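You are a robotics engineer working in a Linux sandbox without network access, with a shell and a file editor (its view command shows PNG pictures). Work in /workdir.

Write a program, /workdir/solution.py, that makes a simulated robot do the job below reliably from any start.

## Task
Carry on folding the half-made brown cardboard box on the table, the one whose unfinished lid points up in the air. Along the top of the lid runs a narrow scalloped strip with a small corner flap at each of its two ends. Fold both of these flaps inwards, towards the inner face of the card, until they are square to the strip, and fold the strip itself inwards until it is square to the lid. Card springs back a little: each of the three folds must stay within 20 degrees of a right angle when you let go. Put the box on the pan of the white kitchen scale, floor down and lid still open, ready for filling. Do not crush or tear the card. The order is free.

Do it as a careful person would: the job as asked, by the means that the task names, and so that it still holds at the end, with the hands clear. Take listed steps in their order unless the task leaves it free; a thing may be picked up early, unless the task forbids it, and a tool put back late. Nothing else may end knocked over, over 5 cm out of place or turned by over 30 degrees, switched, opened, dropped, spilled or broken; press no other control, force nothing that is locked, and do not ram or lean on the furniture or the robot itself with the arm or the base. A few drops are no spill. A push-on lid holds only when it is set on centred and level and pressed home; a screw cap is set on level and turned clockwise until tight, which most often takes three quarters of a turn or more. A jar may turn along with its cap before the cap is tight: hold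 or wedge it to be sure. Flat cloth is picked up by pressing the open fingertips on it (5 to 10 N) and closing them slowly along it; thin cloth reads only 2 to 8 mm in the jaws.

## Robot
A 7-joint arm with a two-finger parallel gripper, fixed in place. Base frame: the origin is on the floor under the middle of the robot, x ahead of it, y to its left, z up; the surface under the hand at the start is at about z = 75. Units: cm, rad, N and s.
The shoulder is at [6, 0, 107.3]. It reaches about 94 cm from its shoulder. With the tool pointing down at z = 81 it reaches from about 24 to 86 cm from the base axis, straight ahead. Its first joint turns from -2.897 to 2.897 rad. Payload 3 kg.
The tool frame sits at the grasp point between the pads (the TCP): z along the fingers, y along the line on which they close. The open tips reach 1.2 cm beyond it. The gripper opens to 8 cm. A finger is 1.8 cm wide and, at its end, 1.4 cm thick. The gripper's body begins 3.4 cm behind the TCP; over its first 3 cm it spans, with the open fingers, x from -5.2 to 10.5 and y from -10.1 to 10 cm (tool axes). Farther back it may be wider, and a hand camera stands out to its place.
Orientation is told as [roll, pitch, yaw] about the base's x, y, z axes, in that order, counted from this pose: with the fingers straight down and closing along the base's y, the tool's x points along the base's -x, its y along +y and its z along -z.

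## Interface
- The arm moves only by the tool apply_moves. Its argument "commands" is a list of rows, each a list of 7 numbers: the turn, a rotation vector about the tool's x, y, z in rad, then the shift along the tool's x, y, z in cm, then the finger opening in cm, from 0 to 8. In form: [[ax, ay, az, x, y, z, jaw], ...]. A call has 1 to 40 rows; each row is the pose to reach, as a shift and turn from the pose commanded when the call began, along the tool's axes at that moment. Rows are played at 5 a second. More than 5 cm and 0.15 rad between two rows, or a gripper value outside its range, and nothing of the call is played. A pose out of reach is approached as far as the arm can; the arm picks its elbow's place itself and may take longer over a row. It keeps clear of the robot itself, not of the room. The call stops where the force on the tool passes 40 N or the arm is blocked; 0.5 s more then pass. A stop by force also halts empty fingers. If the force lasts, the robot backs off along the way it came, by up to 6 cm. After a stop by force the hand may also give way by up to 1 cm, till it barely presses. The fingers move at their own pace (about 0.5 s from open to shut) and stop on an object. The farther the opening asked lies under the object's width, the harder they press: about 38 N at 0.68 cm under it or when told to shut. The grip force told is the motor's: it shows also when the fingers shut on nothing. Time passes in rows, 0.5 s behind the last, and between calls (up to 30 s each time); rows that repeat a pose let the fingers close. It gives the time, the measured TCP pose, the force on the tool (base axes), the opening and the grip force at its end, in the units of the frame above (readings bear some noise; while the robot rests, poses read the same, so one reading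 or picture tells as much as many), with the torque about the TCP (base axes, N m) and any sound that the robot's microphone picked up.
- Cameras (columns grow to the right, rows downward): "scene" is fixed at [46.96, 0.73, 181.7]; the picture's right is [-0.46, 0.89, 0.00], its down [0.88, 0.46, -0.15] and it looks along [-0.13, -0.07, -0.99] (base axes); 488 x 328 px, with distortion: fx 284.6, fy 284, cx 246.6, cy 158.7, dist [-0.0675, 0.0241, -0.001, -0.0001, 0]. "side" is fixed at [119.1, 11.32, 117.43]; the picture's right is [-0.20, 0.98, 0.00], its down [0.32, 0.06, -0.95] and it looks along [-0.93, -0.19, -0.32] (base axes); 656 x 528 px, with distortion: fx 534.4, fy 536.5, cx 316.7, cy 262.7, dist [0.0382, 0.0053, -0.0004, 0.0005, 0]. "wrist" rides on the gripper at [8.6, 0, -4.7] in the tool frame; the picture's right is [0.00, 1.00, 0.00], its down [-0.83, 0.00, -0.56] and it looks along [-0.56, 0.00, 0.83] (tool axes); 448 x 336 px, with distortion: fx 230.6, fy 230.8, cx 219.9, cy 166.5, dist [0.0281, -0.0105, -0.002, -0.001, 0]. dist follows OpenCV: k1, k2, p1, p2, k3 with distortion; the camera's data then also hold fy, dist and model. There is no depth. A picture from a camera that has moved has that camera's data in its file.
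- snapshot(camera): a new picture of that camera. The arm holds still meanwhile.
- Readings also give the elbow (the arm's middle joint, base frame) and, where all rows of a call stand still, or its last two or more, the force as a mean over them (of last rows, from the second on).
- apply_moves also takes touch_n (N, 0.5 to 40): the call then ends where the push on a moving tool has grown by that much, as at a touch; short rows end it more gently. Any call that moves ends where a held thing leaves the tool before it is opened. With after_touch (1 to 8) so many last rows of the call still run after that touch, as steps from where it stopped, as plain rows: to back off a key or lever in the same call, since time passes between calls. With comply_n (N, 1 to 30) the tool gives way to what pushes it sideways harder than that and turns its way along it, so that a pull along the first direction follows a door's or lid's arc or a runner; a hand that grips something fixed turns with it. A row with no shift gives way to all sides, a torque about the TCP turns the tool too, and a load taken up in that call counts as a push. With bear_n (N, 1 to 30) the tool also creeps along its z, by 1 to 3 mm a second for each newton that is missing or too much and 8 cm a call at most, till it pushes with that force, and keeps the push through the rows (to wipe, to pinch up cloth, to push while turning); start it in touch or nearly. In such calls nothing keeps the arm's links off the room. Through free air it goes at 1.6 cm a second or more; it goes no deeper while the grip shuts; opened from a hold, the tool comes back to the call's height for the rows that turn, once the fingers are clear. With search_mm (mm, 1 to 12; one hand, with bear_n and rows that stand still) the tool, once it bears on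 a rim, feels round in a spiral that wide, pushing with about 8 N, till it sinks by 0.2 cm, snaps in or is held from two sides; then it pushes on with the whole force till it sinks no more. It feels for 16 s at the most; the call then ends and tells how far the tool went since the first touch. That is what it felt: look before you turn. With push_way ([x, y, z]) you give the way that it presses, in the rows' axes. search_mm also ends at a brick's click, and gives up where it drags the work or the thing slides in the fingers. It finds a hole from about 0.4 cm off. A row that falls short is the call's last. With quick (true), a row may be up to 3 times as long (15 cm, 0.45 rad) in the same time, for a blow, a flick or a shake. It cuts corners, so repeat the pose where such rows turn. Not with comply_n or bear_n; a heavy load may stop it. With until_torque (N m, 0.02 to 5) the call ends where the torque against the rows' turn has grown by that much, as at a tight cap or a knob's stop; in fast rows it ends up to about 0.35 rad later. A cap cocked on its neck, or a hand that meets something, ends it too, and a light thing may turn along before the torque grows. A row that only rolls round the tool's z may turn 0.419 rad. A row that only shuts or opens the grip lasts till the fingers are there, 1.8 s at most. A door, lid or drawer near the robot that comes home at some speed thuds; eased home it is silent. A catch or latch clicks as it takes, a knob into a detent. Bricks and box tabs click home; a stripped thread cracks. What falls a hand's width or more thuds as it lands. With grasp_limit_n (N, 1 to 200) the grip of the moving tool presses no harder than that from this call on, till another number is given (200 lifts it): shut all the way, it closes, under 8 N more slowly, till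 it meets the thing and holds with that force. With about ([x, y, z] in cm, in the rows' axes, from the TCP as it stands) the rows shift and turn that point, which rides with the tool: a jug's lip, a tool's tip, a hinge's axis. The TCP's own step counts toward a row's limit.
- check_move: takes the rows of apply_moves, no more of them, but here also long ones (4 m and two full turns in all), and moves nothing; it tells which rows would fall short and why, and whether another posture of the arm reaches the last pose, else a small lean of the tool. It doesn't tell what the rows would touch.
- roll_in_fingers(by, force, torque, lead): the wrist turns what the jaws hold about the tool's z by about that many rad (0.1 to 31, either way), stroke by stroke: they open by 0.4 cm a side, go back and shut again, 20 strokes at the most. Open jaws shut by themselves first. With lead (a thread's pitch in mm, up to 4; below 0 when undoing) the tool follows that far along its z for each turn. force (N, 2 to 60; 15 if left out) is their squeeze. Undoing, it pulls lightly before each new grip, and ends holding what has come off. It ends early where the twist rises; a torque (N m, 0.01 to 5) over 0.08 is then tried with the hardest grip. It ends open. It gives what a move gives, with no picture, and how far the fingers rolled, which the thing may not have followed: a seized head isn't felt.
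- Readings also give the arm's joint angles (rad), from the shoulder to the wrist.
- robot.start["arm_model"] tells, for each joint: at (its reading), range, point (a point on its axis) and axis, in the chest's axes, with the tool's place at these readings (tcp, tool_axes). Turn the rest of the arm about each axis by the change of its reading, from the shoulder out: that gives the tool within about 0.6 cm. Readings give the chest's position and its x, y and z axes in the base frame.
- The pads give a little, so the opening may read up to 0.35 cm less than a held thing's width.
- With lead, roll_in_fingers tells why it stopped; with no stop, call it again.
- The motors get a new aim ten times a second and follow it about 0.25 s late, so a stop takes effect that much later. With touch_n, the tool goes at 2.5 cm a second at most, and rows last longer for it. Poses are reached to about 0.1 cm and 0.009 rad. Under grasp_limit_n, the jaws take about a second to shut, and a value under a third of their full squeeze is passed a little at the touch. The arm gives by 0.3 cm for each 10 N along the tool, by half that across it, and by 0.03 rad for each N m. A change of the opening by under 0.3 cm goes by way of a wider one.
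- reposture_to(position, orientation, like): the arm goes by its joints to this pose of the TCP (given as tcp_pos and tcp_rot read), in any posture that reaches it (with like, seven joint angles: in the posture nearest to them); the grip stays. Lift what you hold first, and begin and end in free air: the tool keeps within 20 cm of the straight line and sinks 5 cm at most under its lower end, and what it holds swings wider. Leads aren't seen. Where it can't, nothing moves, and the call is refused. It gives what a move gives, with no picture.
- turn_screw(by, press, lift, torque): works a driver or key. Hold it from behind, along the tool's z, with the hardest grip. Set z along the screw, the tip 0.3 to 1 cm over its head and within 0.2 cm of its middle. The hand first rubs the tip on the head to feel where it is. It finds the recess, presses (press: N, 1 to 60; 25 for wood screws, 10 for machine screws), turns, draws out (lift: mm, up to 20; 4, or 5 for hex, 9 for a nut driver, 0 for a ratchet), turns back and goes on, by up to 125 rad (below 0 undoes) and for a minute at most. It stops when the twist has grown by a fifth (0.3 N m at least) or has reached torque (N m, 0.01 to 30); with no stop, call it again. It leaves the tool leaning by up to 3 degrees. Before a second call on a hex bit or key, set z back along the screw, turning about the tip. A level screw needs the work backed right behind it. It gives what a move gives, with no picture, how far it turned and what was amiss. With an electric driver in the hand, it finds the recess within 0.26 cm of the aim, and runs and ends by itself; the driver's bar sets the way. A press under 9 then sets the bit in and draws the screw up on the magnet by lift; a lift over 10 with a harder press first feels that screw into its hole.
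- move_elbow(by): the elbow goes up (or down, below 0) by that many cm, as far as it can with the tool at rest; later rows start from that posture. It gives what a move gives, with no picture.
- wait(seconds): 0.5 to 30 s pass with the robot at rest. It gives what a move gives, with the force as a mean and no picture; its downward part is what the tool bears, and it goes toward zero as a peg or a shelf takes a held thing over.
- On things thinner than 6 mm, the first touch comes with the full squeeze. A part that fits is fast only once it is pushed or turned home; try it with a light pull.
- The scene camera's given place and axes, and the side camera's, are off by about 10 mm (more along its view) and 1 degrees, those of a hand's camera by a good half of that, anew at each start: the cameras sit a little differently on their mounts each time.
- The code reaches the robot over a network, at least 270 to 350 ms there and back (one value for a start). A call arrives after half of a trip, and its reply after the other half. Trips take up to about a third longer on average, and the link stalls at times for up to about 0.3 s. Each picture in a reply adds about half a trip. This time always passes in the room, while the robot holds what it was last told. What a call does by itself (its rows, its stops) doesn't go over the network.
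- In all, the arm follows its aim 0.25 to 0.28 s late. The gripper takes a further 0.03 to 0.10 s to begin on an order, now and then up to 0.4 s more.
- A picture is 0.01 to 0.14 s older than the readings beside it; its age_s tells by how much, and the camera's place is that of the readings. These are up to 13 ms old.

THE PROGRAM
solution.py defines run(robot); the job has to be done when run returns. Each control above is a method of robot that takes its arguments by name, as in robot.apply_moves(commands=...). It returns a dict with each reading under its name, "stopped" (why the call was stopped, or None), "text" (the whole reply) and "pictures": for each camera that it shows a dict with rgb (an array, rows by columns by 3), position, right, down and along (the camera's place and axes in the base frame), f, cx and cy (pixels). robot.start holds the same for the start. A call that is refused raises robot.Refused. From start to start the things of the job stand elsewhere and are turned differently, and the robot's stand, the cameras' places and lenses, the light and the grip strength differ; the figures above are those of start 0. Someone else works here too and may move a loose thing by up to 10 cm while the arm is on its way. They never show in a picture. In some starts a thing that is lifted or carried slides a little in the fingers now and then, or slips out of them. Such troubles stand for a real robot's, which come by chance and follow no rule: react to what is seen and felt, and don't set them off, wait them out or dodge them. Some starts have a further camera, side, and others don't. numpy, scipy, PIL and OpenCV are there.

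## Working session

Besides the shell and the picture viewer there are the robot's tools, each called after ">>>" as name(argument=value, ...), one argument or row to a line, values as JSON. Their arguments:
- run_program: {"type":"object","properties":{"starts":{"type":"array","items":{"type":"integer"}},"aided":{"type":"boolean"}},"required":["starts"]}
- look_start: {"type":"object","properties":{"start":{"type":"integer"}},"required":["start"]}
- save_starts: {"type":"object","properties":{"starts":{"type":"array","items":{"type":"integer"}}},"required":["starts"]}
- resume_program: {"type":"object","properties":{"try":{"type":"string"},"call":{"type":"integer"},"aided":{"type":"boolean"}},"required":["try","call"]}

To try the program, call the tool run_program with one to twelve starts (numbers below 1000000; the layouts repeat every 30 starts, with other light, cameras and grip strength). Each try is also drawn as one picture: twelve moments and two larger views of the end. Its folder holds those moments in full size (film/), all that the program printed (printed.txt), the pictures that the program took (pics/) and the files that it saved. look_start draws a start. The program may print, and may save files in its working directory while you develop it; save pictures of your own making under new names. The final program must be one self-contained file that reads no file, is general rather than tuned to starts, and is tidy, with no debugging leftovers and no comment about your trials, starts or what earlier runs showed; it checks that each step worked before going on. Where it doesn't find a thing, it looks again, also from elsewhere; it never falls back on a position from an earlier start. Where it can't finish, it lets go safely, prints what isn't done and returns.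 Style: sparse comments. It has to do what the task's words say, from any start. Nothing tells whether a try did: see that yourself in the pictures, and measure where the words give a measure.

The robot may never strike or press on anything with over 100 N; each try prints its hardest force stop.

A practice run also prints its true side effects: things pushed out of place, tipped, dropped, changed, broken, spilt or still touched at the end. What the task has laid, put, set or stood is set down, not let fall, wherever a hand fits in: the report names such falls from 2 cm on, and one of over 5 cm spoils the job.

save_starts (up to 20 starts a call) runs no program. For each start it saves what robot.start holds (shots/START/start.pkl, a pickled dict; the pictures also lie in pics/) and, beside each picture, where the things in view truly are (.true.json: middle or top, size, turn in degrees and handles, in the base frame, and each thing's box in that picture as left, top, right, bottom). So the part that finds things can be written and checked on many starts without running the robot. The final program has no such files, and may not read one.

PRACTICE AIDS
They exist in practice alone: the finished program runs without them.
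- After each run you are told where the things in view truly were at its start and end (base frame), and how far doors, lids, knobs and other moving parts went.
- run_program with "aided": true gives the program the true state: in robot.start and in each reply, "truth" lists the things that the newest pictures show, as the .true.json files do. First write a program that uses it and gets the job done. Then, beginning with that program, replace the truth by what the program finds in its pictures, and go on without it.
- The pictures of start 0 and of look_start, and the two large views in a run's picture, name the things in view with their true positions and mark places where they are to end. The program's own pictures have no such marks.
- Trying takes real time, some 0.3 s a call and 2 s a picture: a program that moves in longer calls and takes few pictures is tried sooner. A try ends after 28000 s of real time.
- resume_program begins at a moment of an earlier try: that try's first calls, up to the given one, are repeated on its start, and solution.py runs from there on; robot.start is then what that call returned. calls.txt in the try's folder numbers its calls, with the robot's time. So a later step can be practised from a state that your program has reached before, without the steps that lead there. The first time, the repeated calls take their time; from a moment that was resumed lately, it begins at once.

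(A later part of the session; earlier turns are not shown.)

View /tmp/m_scene.png

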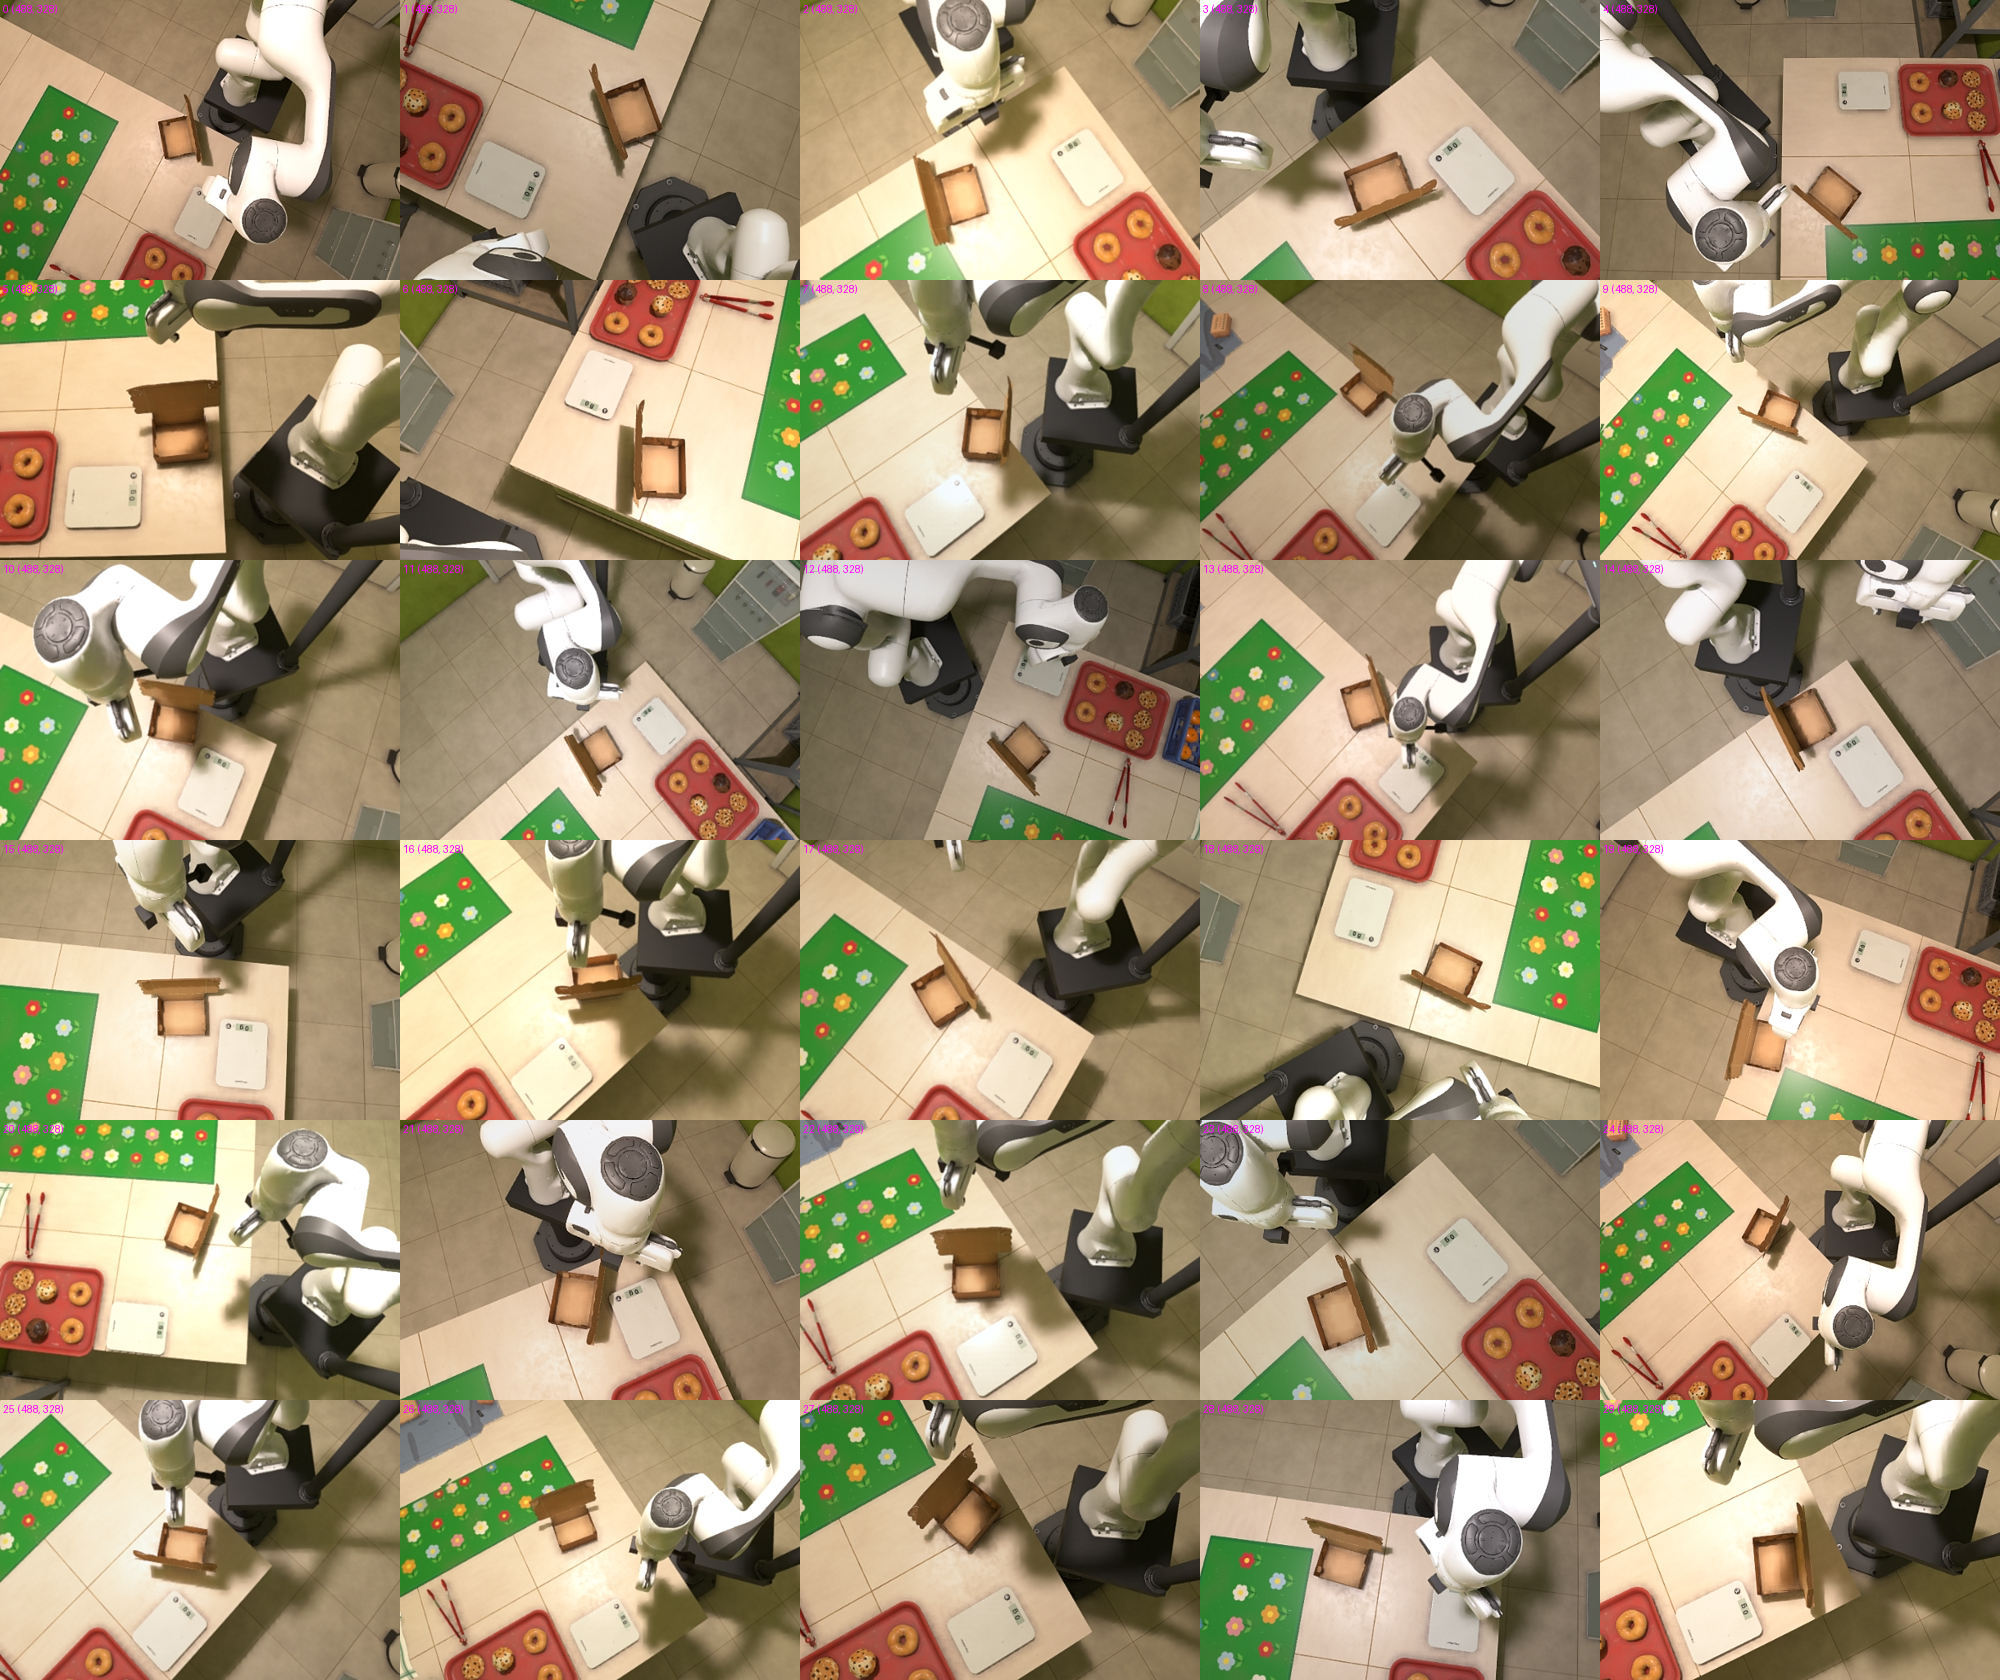

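View /tmp/m_side.png

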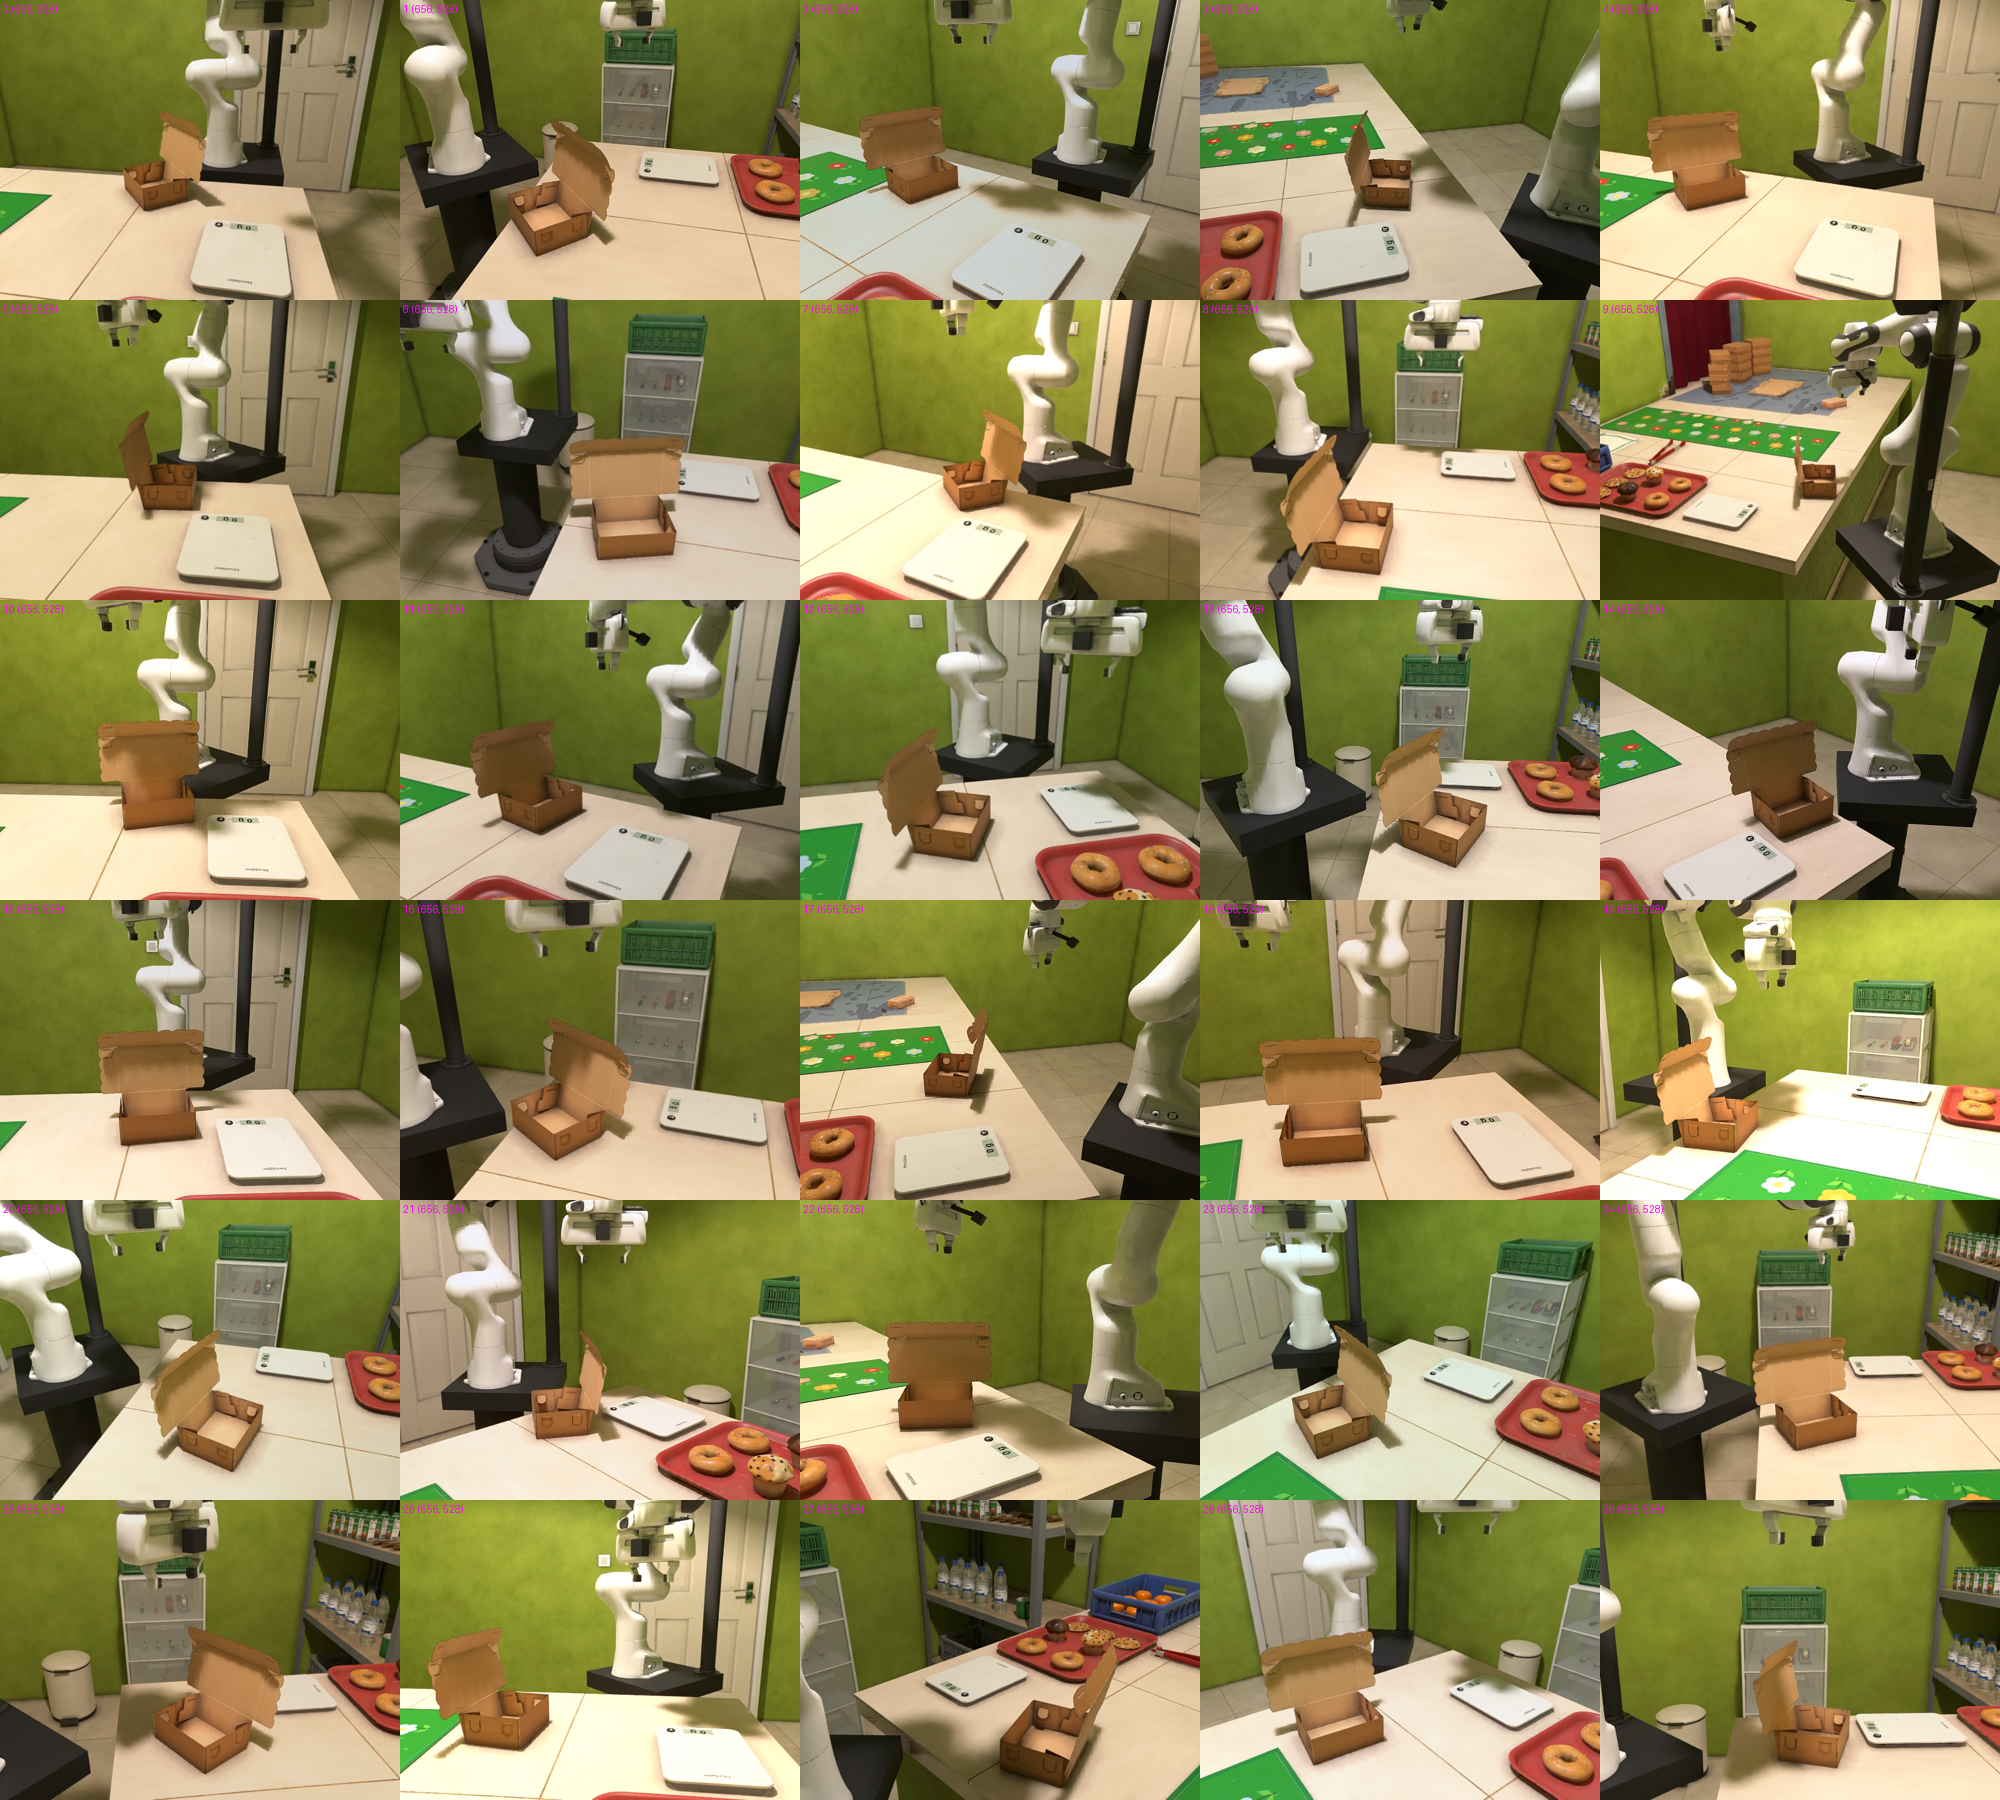

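```bash
cd /workdir; cat > geo.py <<'E'
import json,glob,pickle,numpy as np,collections
A=collections.defaultdict(lambda:collections.defaultdict(list))
for s in range(30):
    T={}
    for f in glob.glob(f'shots/{s}/pics/*.true.json'):
        for t in json.load(open(f))['things']: T[t['name']]=t
    b=T['half-folded box'];a=np.radians(b['yaw']);c=np.array(b['centre'])
    R=np.array([[np.cos(a),-np.sin(a),0],[np.sin(a),np.cos(a),0],[0,0,1]])
    for n,t in T.items():
        if 'scale' in n or n in('doughnut','half-folded box'):continue
        for k in('centre','pivot'):
            if k in t:A[n][k].append(R.T@(np.array(t[k])-c))
        if 'handles' in t:A[n]['h'].append(R.T@(np.array(t['handles'][0])-c))
        A[n]['axis'].append(R.T@np.array(t['axis']))
        A[n]['now'].append([t['now']]+t['shut_open'])
np.set_printoptions(precision=2,suppress=True)
for n in sorted(A):
    print(n,len(A[n]['now']))
    for k,v in A[n].items(): print('    ',k,np.mean(v,0),'sd',np.std(v,0).max().round(2))
E
python3 geo.py
python3 -c "
from PIL import Image
W=Image.new('RGB',(1800,1500))
for i,(s,b) in enumerate([(18,(70,210,340,480)),(6,(240,210,510,480)),(3,(190,170,400,380)),(17,(150,160,360,370))]):
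  im=Image.open(f'shots/{s}/pics/000_side.png').crop(b).resize((900,750),Image.LANCZOS);W.paste(im,(i%2*900,i//2*750))
W.save('/tmp/a.png')"
```

```text
back left corner flap 10
     centre [-3.99 -7.7   3.8 ] sd 0.06
     pivot [-6.67 -7.84  3.5 ] sd 0.05
     h [-1.68 -7.58  4.4 ] sd 0.04
     axis [-0.18  0.    0.98] sd 0.0
     now [93. 90.  0.] sd 0.0
back left locking tongue 6
     centre [-3.54 -8.02  4.4 ] sd 0.04
     pivot [-3.54 -8.02  5.7 ] sd 0.04
     axis [ 1. -0.  0.] sd 0.01
     now [ 0. 25.  0.] sd 0.0
back right corner flap 13
     centre [-3.97  7.7   3.8 ] sd 0.05
     pivot [-6.63  7.86  3.5 ] sd 0.06
     h [-1.65  7.57  4.4 ] sd 0.06
     axis [ 0.18 -0.   -0.98] sd 0.0
     now [93. 90.  0.] sd 0.0
back right locking tongue 12
     centre [-3.49  8.02  4.4 ] sd 0.07
     pivot [-3.49  8.02  5.7 ] sd 0.07
     axis [-1.  0.  0.] sd 0.01
     now [ 0. 25.  0.] sd 0.0
back wall 13
     centre [-6.64 -0.01  3.5 ] sd 0.06
     pivot [-6.01  0.    0.  ] sd 0.04
     axis [0. 1. 0.] sd 0.01
     now [79.5 90.   0. ] sd 0.0
front left corner flap 7
     centre [ 3.03 -7.82  3.5 ] sd 0.05
     pivot [ 5.96 -7.83  3.51] sd 0.06
     h [ 0.91 -7.81  3.5 ] sd 0.04
     axis [ 0.  0. -1.] sd 0.0
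     now [90. 90.  0.] sd 0.0
front left locking tongue 9
     centre [ 3.49 -7.45  4.6 ] sd 0.05
     pivot [ 3.48 -8.01  5.7 ] sd 0.05
     axis [ 1. -0.  0.] sd 0.01
     now [25. 25.  0.] sd 0.0
front lid skirt 30
     centre [-8.82  0.03 21.  ] sd 0.08
     pivot [-9.52  0.02 19.  ] sd 0.08
     h [-8.36  0.02 22.3 ] sd 0.1
     axis [0. 1. 0.] sd 0.01
     now [30. 90.  0.] sd 0.0
front right corner flap 11
     centre [3.1  7.82 3.5 ] sd 0.03
     pivot [6.05 7.8  3.5 ] sd 0.06
     h [0.98 7.84 3.5 ] sd 0.04
     axis [0. 0. 1.] sd 0.0
     now [90. 90.  0.] sd 0.0
front right locking tongue 13
     centre [3.53 7.44 4.6 ] sd 0.05
     pivot [3.54 7.99 5.7 ] sd 0.06
     axis [-1.    0.01  0.  ] sd 0.0
     now [25. 25.  0.] sd 0.0
front wall 9
     centre [ 6.   -0.02  3.5 ] sd 0.05
     pivot [ 6.   -0.02  0.  ] sd 0.05
     h [ 6.   -0.02  6.1 ] sd 0.05
     axis [-0. -1.  0.] sd 0.0
     now [90. 90.  0.] sd 0.0
left lid corner flap 30
     centre [ -8.48 -10.33  20.9 ] sd 0.1
     pivot [-8.81 -8.18 21.1 ] sd 0.1
     h [ -8.24 -11.67  20.9 ] sd 0.1
     axis [ 0.33 -0.    0.94] sd 0.0
     now [10. 90.  0.] sd 0.0
left lid skirt 21
     centre [ -8.34 -10.51  12.5 ] sd 0.09
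     pivot [-8.42 -8.35 13.  ] sd 0.07
     h [ -8.45 -11.84  13.  ] sd 0.09
     axis [-0.18  0.    0.98] sd 0.0
     now [ 0. 90.  0.] sd 0.0
left wall 5
     centre [-0.01 -8.01  3.3 ] sd 0.03
     pivot [-0.01 -8.01  0.  ] sd 0.03
     h [-0.01 -8.01  6.1 ] sd 0.03
     axis [-1.  0.  0.] sd 0.01
     now [90. 90.  0.] sd 0.0
lid left locking tongue 22
     centre [ -9.23 -10.61  17.2 ] sd 0.1
     pivot [ -9.22 -11.76  17.2 ] sd 0.1
     axis [ 0.18  0.   -0.98] sd 0.0
     now [ 0. 11.  0.] sd 0.0
lid panel 23
     centre [-8.41  0.02 13.  ] sd 0.06
     pivot [-7.29  0.02  6.9 ] sd 0.05
     h [-9.4   0.03 18.2 ] sd 0.08
     axis [0. 1. 0.] sd 0.01
     now [ 0. 90.  0.] sd 0.0
lid right locking tongue 26
     centre [-9.16 10.65 17.2 ] sd 0.08
     pivot [-9.17 11.81 17.2 ] sd 0.08
     axis [-0.18 -0.    0.98] sd 0.0
     now [ 0. 11.  0.] sd 0.0
right lid corner flap 30
     centre [-8.42 10.36 20.9 ] sd 0.08
     pivot [-8.76  8.23 21.1 ] sd 0.08
     h [-8.18 11.71 20.9 ] sd 0.09
     axis [-0.33  0.   -0.94] sd 0.0
     now [10. 90.  0.] sd 0.0
right lid skirt 26
     centre [-8.28 10.55 12.5 ] sd 0.08
     pivot [-8.38  8.4  13.  ] sd 0.07
     h [-8.38 11.9  13.  ] sd 0.09
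     axis [ 0.18 -0.   -0.98] sd 0.0
     now [ 0. 90.  0.] sd 0.0
right wall 12
     centre [0.03 8.   3.3 ] sd 0.06
     pivot [0.03 8.   0.  ] sd 0.06
     h [0.02 7.99 6.1 ] sd 0.06
     axis [ 1. -0.  0.] sd 0.0
     now [90. 90.  0.] sd 0.0
```

View /tmp/a.png

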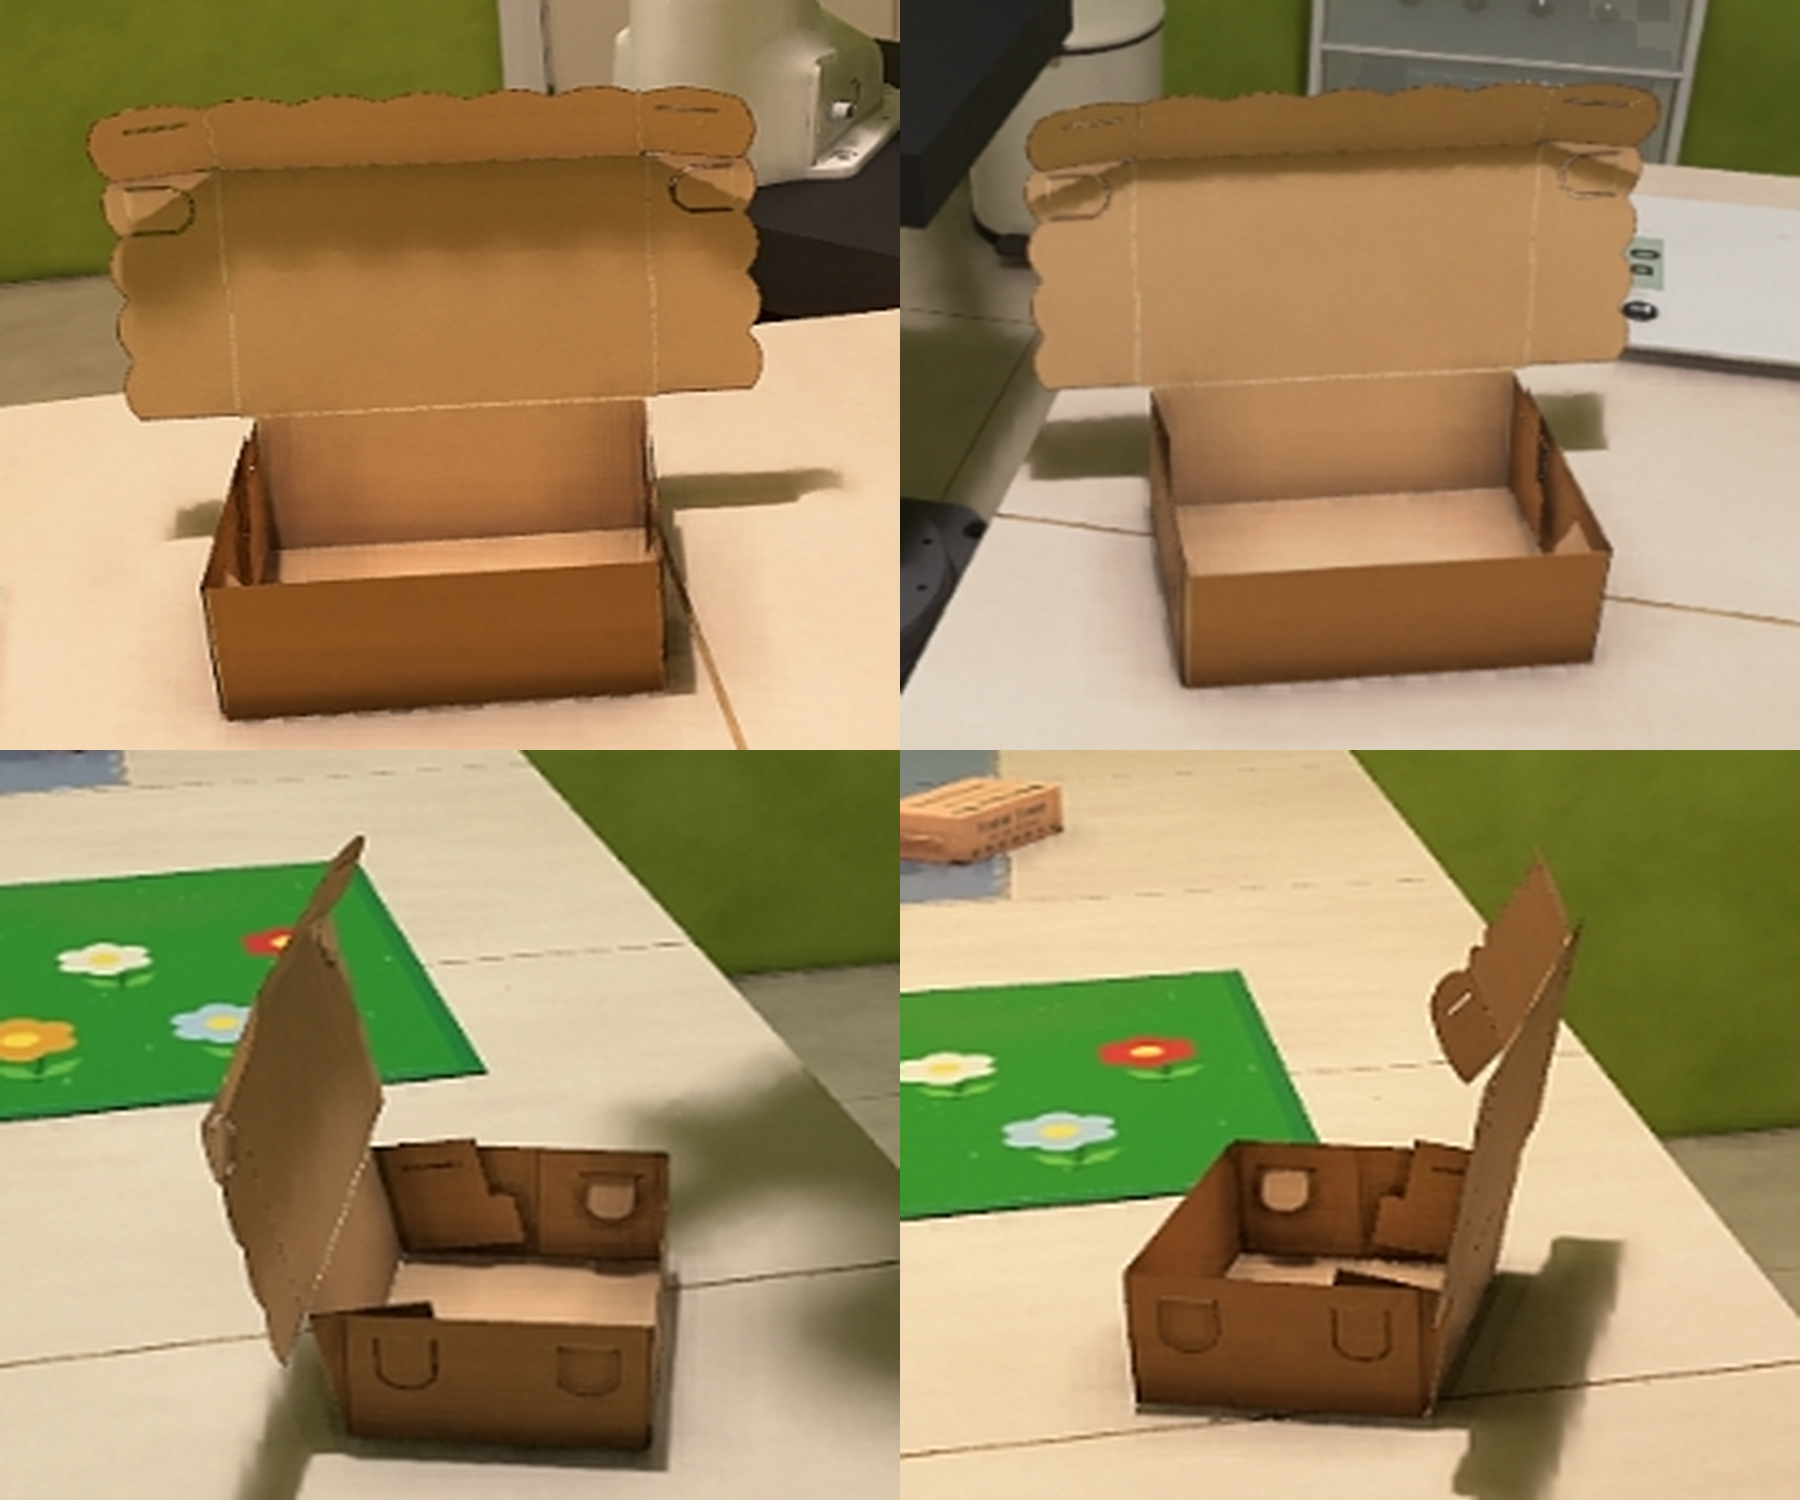

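```bash
mkdir -p /workdir/dev && cd /workdir/dev; cat > lib.py <<'E'
import time, pickle
import numpy as np
from scipy.spatial.transform import Rotation as Rot
np.set_printoptions(precision=2, suppress=True, linewidth=200)
R0 = np.diag([-1.0, 1.0, -1.0])
D = np.radians
def rv(v): return Rot.from_rotvec(np.asarray(v, float)).as_matrix()
def unit(v):
    v = np.asarray(v, float); return v / np.linalg.norm(v)
def frame(z, y):
    z = unit(z); y = unit(y - np.dot(y, z) * z); return np.column_stack([np.cross(y, z), y, z])
class Arm:
    def __init__(s, robot):
        s.r = robot; s.T = {}; s.jaw = robot.start['grip_width']; s.jaw = min(8, max(0, s.jaw)); s.take(robot.start)
    def take(s, o):
        s.o = o
        if 'tcp_pos' in o:
            s.p = np.array(o['tcp_pos'], float); s.R = Rot.from_euler('xyz', o['tcp_rot']).as_matrix() @ R0
        tr = o.get('truth')
        if tr:
            if isinstance(tr, dict): tr = tr.get('things', tr)
            for t in tr: s.T[t['name']] = dict(t, t=o.get('t'))
        return o
    def path(s, poses, step=4.0, turn=0.13, hold=0, **kw):
        pts = []; p, R = s.p, s.R
        for q, Q, j in poses:
            w = Rot.from_matrix(R.T @ Q).as_rotvec()
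            n = max(1, int(np.ceil(max(np.linalg.norm(q - p) / step, np.linalg.norm(w) / turn))))
            for i in range(1, n + 1): pts.append((p + (q - p) * i / n, R @ rv(w * i / n), j))
            p, R = q, Q
        pts += [pts[-1]] * hold
        while pts:
            rows = []
            while pts and len(rows) < 40:
                q, Q, j = pts[0]; w = Rot.from_matrix(s.R.T @ Q).as_rotvec()
                if rows and np.linalg.norm(w) > 2.8: break
                rows.append([*map(float, w), *map(float, s.R.T @ (q - s.p)), float(j)]); pts.pop(0)
            o = s.take(s.r.apply_moves(commands=rows, **kw)); s.jaw = rows[-1][6]
            if o['stopped']: print('STOPPED', o['stopped']); break
        return o
    def go(s, p, R=None, jaw=None, **kw):
        return s.path([(np.asarray(p, float), s.R if R is None else R, s.jaw if jaw is None else jaw)], **kw)
    def look(s, cam='side'):
        return s.take(s.r.snapshot(camera=cam))
    def show(s, tag=''):
        now = s.o.get('t')
        g = lambda n: ('%s%s' % (s.T[n]['now'], '' if s.T[n]['t'] == now else '?')) if n in s.T else '-'
        b = s.T['half-folded box']
        print(tag, 'box', b['centre'], b['yaw'], b['tilt'], '' if b['t'] == now else '?', 'wall', g('back wall'), 'lid', g('lid panel'), 'strip', g('front lid skirt'), 'L', g('left lid corner flap'), 'R', g('right lid corner flap'), 'sk', g('left lid skirt'), g('right lid skirt'),
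              'F', s.o.get('wrist_force'), 'M', s.o.get('wrist_torque'), 'w', s.o.get('grip_width'), s.o.get('finger_force'))
    def box(s):
        b = s.T['half-folded box']; return np.array(b['centre'], float), rv([0, 0, D(b['yaw'])])
E
cat > e1.py <<'E'
def run(robot):
    a = Arm(robot)
    print(type(robot.start['truth']), str(robot.start['truth'])[:300])
    c, B = a.box(); a.show('start')
    up = B @ np.array([np.sin(D(19.5)), 0, np.cos(D(19.5))]); n = B @ np.array([np.cos(D(19.5)), 0, -np.sin(D(19.5))])
    side = 1
    ey = B[:, 1] * side
    piv = c + B @ np.array([-9.52, 8.2 * side, 19.0])
    def pose(ang, h, r=2.9):
        d = ey * np.cos(D(ang)) + n * np.sin(D(ang)); nn = -ey * np.sin(D(ang)) + n * np.cos(D(ang))
        return piv + up * h + d * r, frame(-up, nn * sg)
    sg = 1
    sg = max((1, -1), key=lambda k: -(frame(-up, k * (n * .5 - ey * .87))[:, 0] @ unit([c[0], c[1], 0])))
    t = time.time()
    p, R = pose(10, 10); o = a.go(p, R, 3.0); print(o['text'], list(o['pictures']), time.time() - t)
    p, R = pose(10, 3.0); a.go(p, R, 3.0, step=1.5); a.show('down')
    o = a.go(p, R, 0.0, hold=5, grasp_limit_n=15); a.show('shut'); print(o['text'])
    for ang in (20, 35, 60, 90):
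        a.path([(*pose(ang, 3.0), 0)], turn=0.08, hold=4); a.show('ang %d' % ang)
    a.go(a.p, a.R, 3.0, hold=3); a.show('open')
    a.go(a.p + up * 7, a.R, 3.0, step=1.5); a.show('up')
    a.take(robot.wait(seconds=10)); a.look(); a.show('wait')
E
cat lib.py e1.py > ../solution.py
```

```text
(no output)
```

>>> run_program(
  starts=[3],
  aided=true,
)

```text
start 3: the program ran to its end; ended at 34 s after 11 calls; force stops 0; side effects: none; picture: runs/003_start3/film.png
truly, at the start (base frame, cm): right lid corner flap middle [61.0, 16.2, 95.9], turned to 10.0 degrees (shut 90.0, open 0.0); left lid corner flap middle [51.7, 34.7, 95.9], turned to 10.0 degrees (shut 90.0, open 0.0); front lid skirt middle [56.7, 25.6, 96.0], turned to 30.0 degrees (shut 90.0, open 0.0); half-folded box middle [48.8, 21.6, 75.0], turned -153.0 degrees; kitchen scale pan top [42.8, 49.9, 76.8], turned -45.0 degrees; lid right locking tongue middle [61.8, 16.2, 92.2], turned to -0.0 degrees (shut 11.0, open 0.0); right lid skirt middle [60.9, 15.9, 87.5], turned to -0.0 degrees (shut 90.0, open 0.0); lid panel middle [56.3, 25.4, 88.0], turned to -0.0 degrees (shut 90.0, open 0.0); front right locking tongue middle [49.0, 13.4, 79.6], turned to 25.0 degrees (shut 25.0, open 0.0)
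truly, at the end (base frame, cm): right lid corner flap middle [58.8, 17.0, 95.3], turned to 76.5 degrees (shut 90.0, open 0.0); left lid corner flap middle [51.7, 34.8, 95.9], turned to 10.1 degrees (shut 90.0, open 0.0); front lid skirt middle [56.7, 25.7, 96.0], turned to 30.1 degrees (shut 90.0, open 0.0); half-folded box middle [48.6, 21.6, 75.0], turned -153.0 degrees; kitchen scale pan top [42.8, 49.9, 76.8], turned -45.0 degrees; lid right locking tongue middle [61.8, 16.3, 92.1], turned to -0.0 degrees (shut 11.0, open 0.0); right lid skirt middle [60.9, 16.0, 87.5], turned to -0.0 degrees (shut 90.0, open 0.0); lid panel middle [56.3, 25.5, 87.9], turned to -0.0 degrees (shut 90.0, open 0.0); lid left locking tongue middle [52.2, 35.3, 92.1], turned to -0.0 degrees (shut 11.0, open 0.0); back right corner flap middle [55.7, 16.6, 78.8], turned to 93.0 degrees (shut 90.0, open 0.0); front right locking tongue middle [48.8, 13.4, 79.6], turned to 25.0 degrees (shut 25.0, open 0.0); right wall middle [52.2, 14.5, 78.3], turned to 90.0 degrees (shut 90.0, open 0.0); left lid skirt middle [51.5, 34.8, 87.5], turned to -0.0 degrees (shut 90.0, open 0.0); front right corner flap middle [49.4, 13.2, 78.5], turned to 90.0 degrees (shut 90.0, open 0.0); back wall middle [54.6, 24.6, 78.5], turned to 78.8 degrees (shut 90.0, open 0.0); front wall middle [43.2, 18.9, 78.5], turned to 90.0 degrees (shut 90.0, open 0.0)
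truly, parts that move: right lid corner flap turns from 90 (shut) to 0 (open) degrees: 10 at the start, 9.4 to 89.3 on the way, 76.5 at the end; left lid corner flap turns from 90 (shut) to 0 (open) degrees: 10 at the start, 10 to 10.1 on the way, 10.1 at the end; front lid skirt turns from 90 (shut) to 0 (open) degrees: 30 at the start, 30 to 30.6 on the way, 30.1 at the end; lid right locking tongue turns from 11 (shut) to 0 (open) degrees: -0 at the start, -0 to -0 on the way, -0 at the end; right lid skirt turns from 90 (shut) to 0 (open) degrees: -0 at the start, -0 to -0 on the way, -0 at the end; lid panel turns from 90 (shut) to 0 (open) degrees: -0 at the start, -0.1 to -0 on the way, -0 at the end; front right locking tongue turns from 25 (shut) to 0 (open) degrees: 25 at the start, 25 to 25 on the way, 25 at the end; back right locking tongue turns from 25 (shut) to 0 (open) degrees: -0 at the start, -0 to -0 on the way, -0 at the end
[60.3, 18.2, 96.1], 'now': 10.0, 'shut_open': [90.0, 0.0]}, {'name': 'left lid corner flap', 'centre': [51.7, 34.7, 95.9], 'handles': [[50.9, 35.8,
start box [48.8, 21.6, 75.0] -153.0 0  wall - lid -0.0 strip 30.0 L 10.0 R 10.0 sk - -0.0 F [0.1, -0.3, 0.8] M [0.01, 0.02, 0.01] w 8.02 0.1
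t: 3.8
tcp_pos: [58.84, 14.3, 103.27]
tcp_rot: [-0.341, -0.057, 1.881]
wrist_force: [0.9, 0.7, 0.0]
wrist_torque: [0.01, -0.01, 0.0]
grip_width: 2.97
finger_force: 0.1
joint angles: [0.309, -0.086, -0.052, 2.388, 0.14, 0.504, -1.724]
elbow: [11.44, 1.26, 139.57]
joints allow a turn about the tool's z of: [3.84, -1.92]
chest position: [0.0, -0.0, 107.3]
chest axes: [[1.0, 0.0, 0.0], [0.0, 1.0, -0.0001], [0.0, 0.0001, 1.0]] [] 4.788263320922852
down box [48.8, 21.6, 75.0] -153.0 0  wall 79.5 lid -0.0 strip 30.0 L 10.0 R 10.0 sk -0.0 -0.0 F [-0.8, -0.4, -0.1] M [0.05, -0.02, 0.01] w 2.97 0.0
shut box [48.8, 21.6, 75.1] -153.0 0  wall 79.4 lid -0.1 strip 30.5 L 10.0 R 9.4 sk -0.0 -0.0 F [-0.2, 0.4, 0.0] M [0.02, 0.02, -0.01] w 0.07 27.9
t: 7.8
tcp_pos: [60.97, 15.38, 96.68]
tcp_rot: [-0.339, -0.059, 1.88]
wrist_force: [-0.2, 0.4, 0.0]
mean force: [-0.11, 0.13, 0.21]
wrist_torque: [0.02, 0.02, -0.01]
grip_width: 0.07
finger_force: 27.9
joint angles: [0.312, 0.101, -0.035, 2.356, 0.201, 0.356, -1.77]
elbow: [16.87, 3.15, 137.98]
joints allow a turn about the tool's z of: [3.84, -1.92]
chest position: [0.0, -0.0, 107.3]
chest axes: [[1.0, 0.0, 0.0], [0.0, 1.0, 0.0], [0.0, 0.0, 1.0]]
ang 20 box [48.7, 21.8, 75.0] -154.0 0  wall 78.9 lid -0.1 strip 30.3 L 10.0 R 18.7 sk -0.0 -0.0 F [0.5, -1.0, -0.3] M [0.01, -0.01, -0.01] w 0.07 27.1
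ang 35 box [48.8, 21.6, 75.1] -153.0 0  wall 79.1 lid -0.0 strip 30.2 L 10.1 R 34.6 sk -0.0 -0.0 F [-0.5, -0.4, 0.5] M [-0.04, 0.0, -0.01] w 0.07 27.8
ang 60 box [48.6, 21.7, 75.1] -154.0 0  wall 78.8 lid -0.0 strip 30.6 L 10.1 R 59.4 sk -0.0 -0.0 F [0.6, 0.6, 2.2] M [0.07, -0.09, -0.02] w 0.07 27.7
ang 90 box [48.6, 21.6, 75.1] -153.0 0  wall 78.9 lid -0.0 strip 30.1 L 10.1 R 89.3 sk -0.0 -0.0 F [-0.6, 0.1, 0.2] M [-0.08, -0.01, -0.03] w 0.07 27.7
open box [48.6, 21.6, 75.0] -153.0 0  wall 78.8 lid -0.0 strip 30.1 L 10.1 R 76.5 sk -0.0 -0.0 F [0.3, 0.1, 0.3] M [0.0, -0.01, 0.01] w 2.99 0.0
up box [48.6, 21.6, 75.0] -153.0 0  wall 78.8 lid -0.0 strip 30.1 L 10.1 R 76.5 sk -0.0 -0.0 F [-0.3, -0.7, 1.0] M [0.02, 0.02, 0.01] w 2.99 0.0
wait box [48.6, 21.6, 75.0] -153.0 0  wall 78.8 lid -0.0 strip 30.1 L 10.1 R 76.5 sk -0.0 -0.0 F None M None w None None
```

```bash
cd /workdir/dev; cat > e2.py <<'E'
def run(robot):
    a = Arm(robot)
    c, B = a.box(); a.show('start')
    def sd(s):
        t = D(s - 10.5); return B @ np.array([np.sin(t), 0, np.cos(t)]), B @ np.array([np.cos(t), 0, -np.sin(t)])
    up, n = sd(30)
    for side, top in ((1, 103), (-1, 110)):
        ey = B[:, 1] * side
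        piv = c + B @ np.array([-9.52, 8.2 * side, 19.0])
        def pose(ang, h, r=2.9):
            d = ey * np.cos(D(ang)) + n * np.sin(D(ang)); nn = -ey * np.sin(D(ang)) + n * np.cos(D(ang))
            return piv + up * h + d * r, frame(-up, nn * sg)
        sg = max((1, -1), key=lambda k: -(frame(-up, k * (n * .5 - ey * .87))[:, 0] @ unit([c[0], c[1], 0])))
        p, R = pose(10, 10); o = a.go(p, R, 3.0)
        p, R = pose(10, 3.0); a.go(p, R, 3.0, step=1.5); a.show('down')
        o = a.go(p, R, 0.0, hold=5, grasp_limit_n=15); a.show('shut')
        a.path([(*pose(g, 3.0), 0) for g in np.linspace(10, top, 20)], hold=2); a.show('ang %d' % top)
        a.go(a.p, a.R, 3.0, hold=3); a.show('open')
        a.go(a.p + up * 7, a.R, 3.0, step=1.5); a.show('up')
    piv = c + B @ np.array([-9.52, 0, 19.0])
    def pose(s, h):
        up, n = sd(s); return piv + up * h, frame(-up, n * sg)
    for sg in (1, -1):
        p, R = pose(30, 10)
        if R[:, 0] @ a.R[:, 0] > 0: break
    a.go(p, R, 3.0)
    a.go(*pose(30, 3.0), 3.0, step=1.5); a.show('down')
    a.go(*pose(30, 3.0), 0, hold=5); a.show('shut')
    s0 = 30
    for s in (45, 60, 75, 85, 90, 95, 100, 105):
        o = a.path([(*pose(g, 3.0), 0) for g in np.linspace(s0, s, 4)], hold=3); a.show('strip %d' % s); s0 = s; print(o['joint angles'], a.p - pose(s, 3)[0])
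    a.go(a.p, a.R, 3.0, hold=3); a.show('open')
    a.go(a.p - a.R[:, 2] * 7, a.R, 3.0, step=1.5); a.show('up')
E
cat lib.py e2.py > ../solution.py
```

```text
(no output)
```

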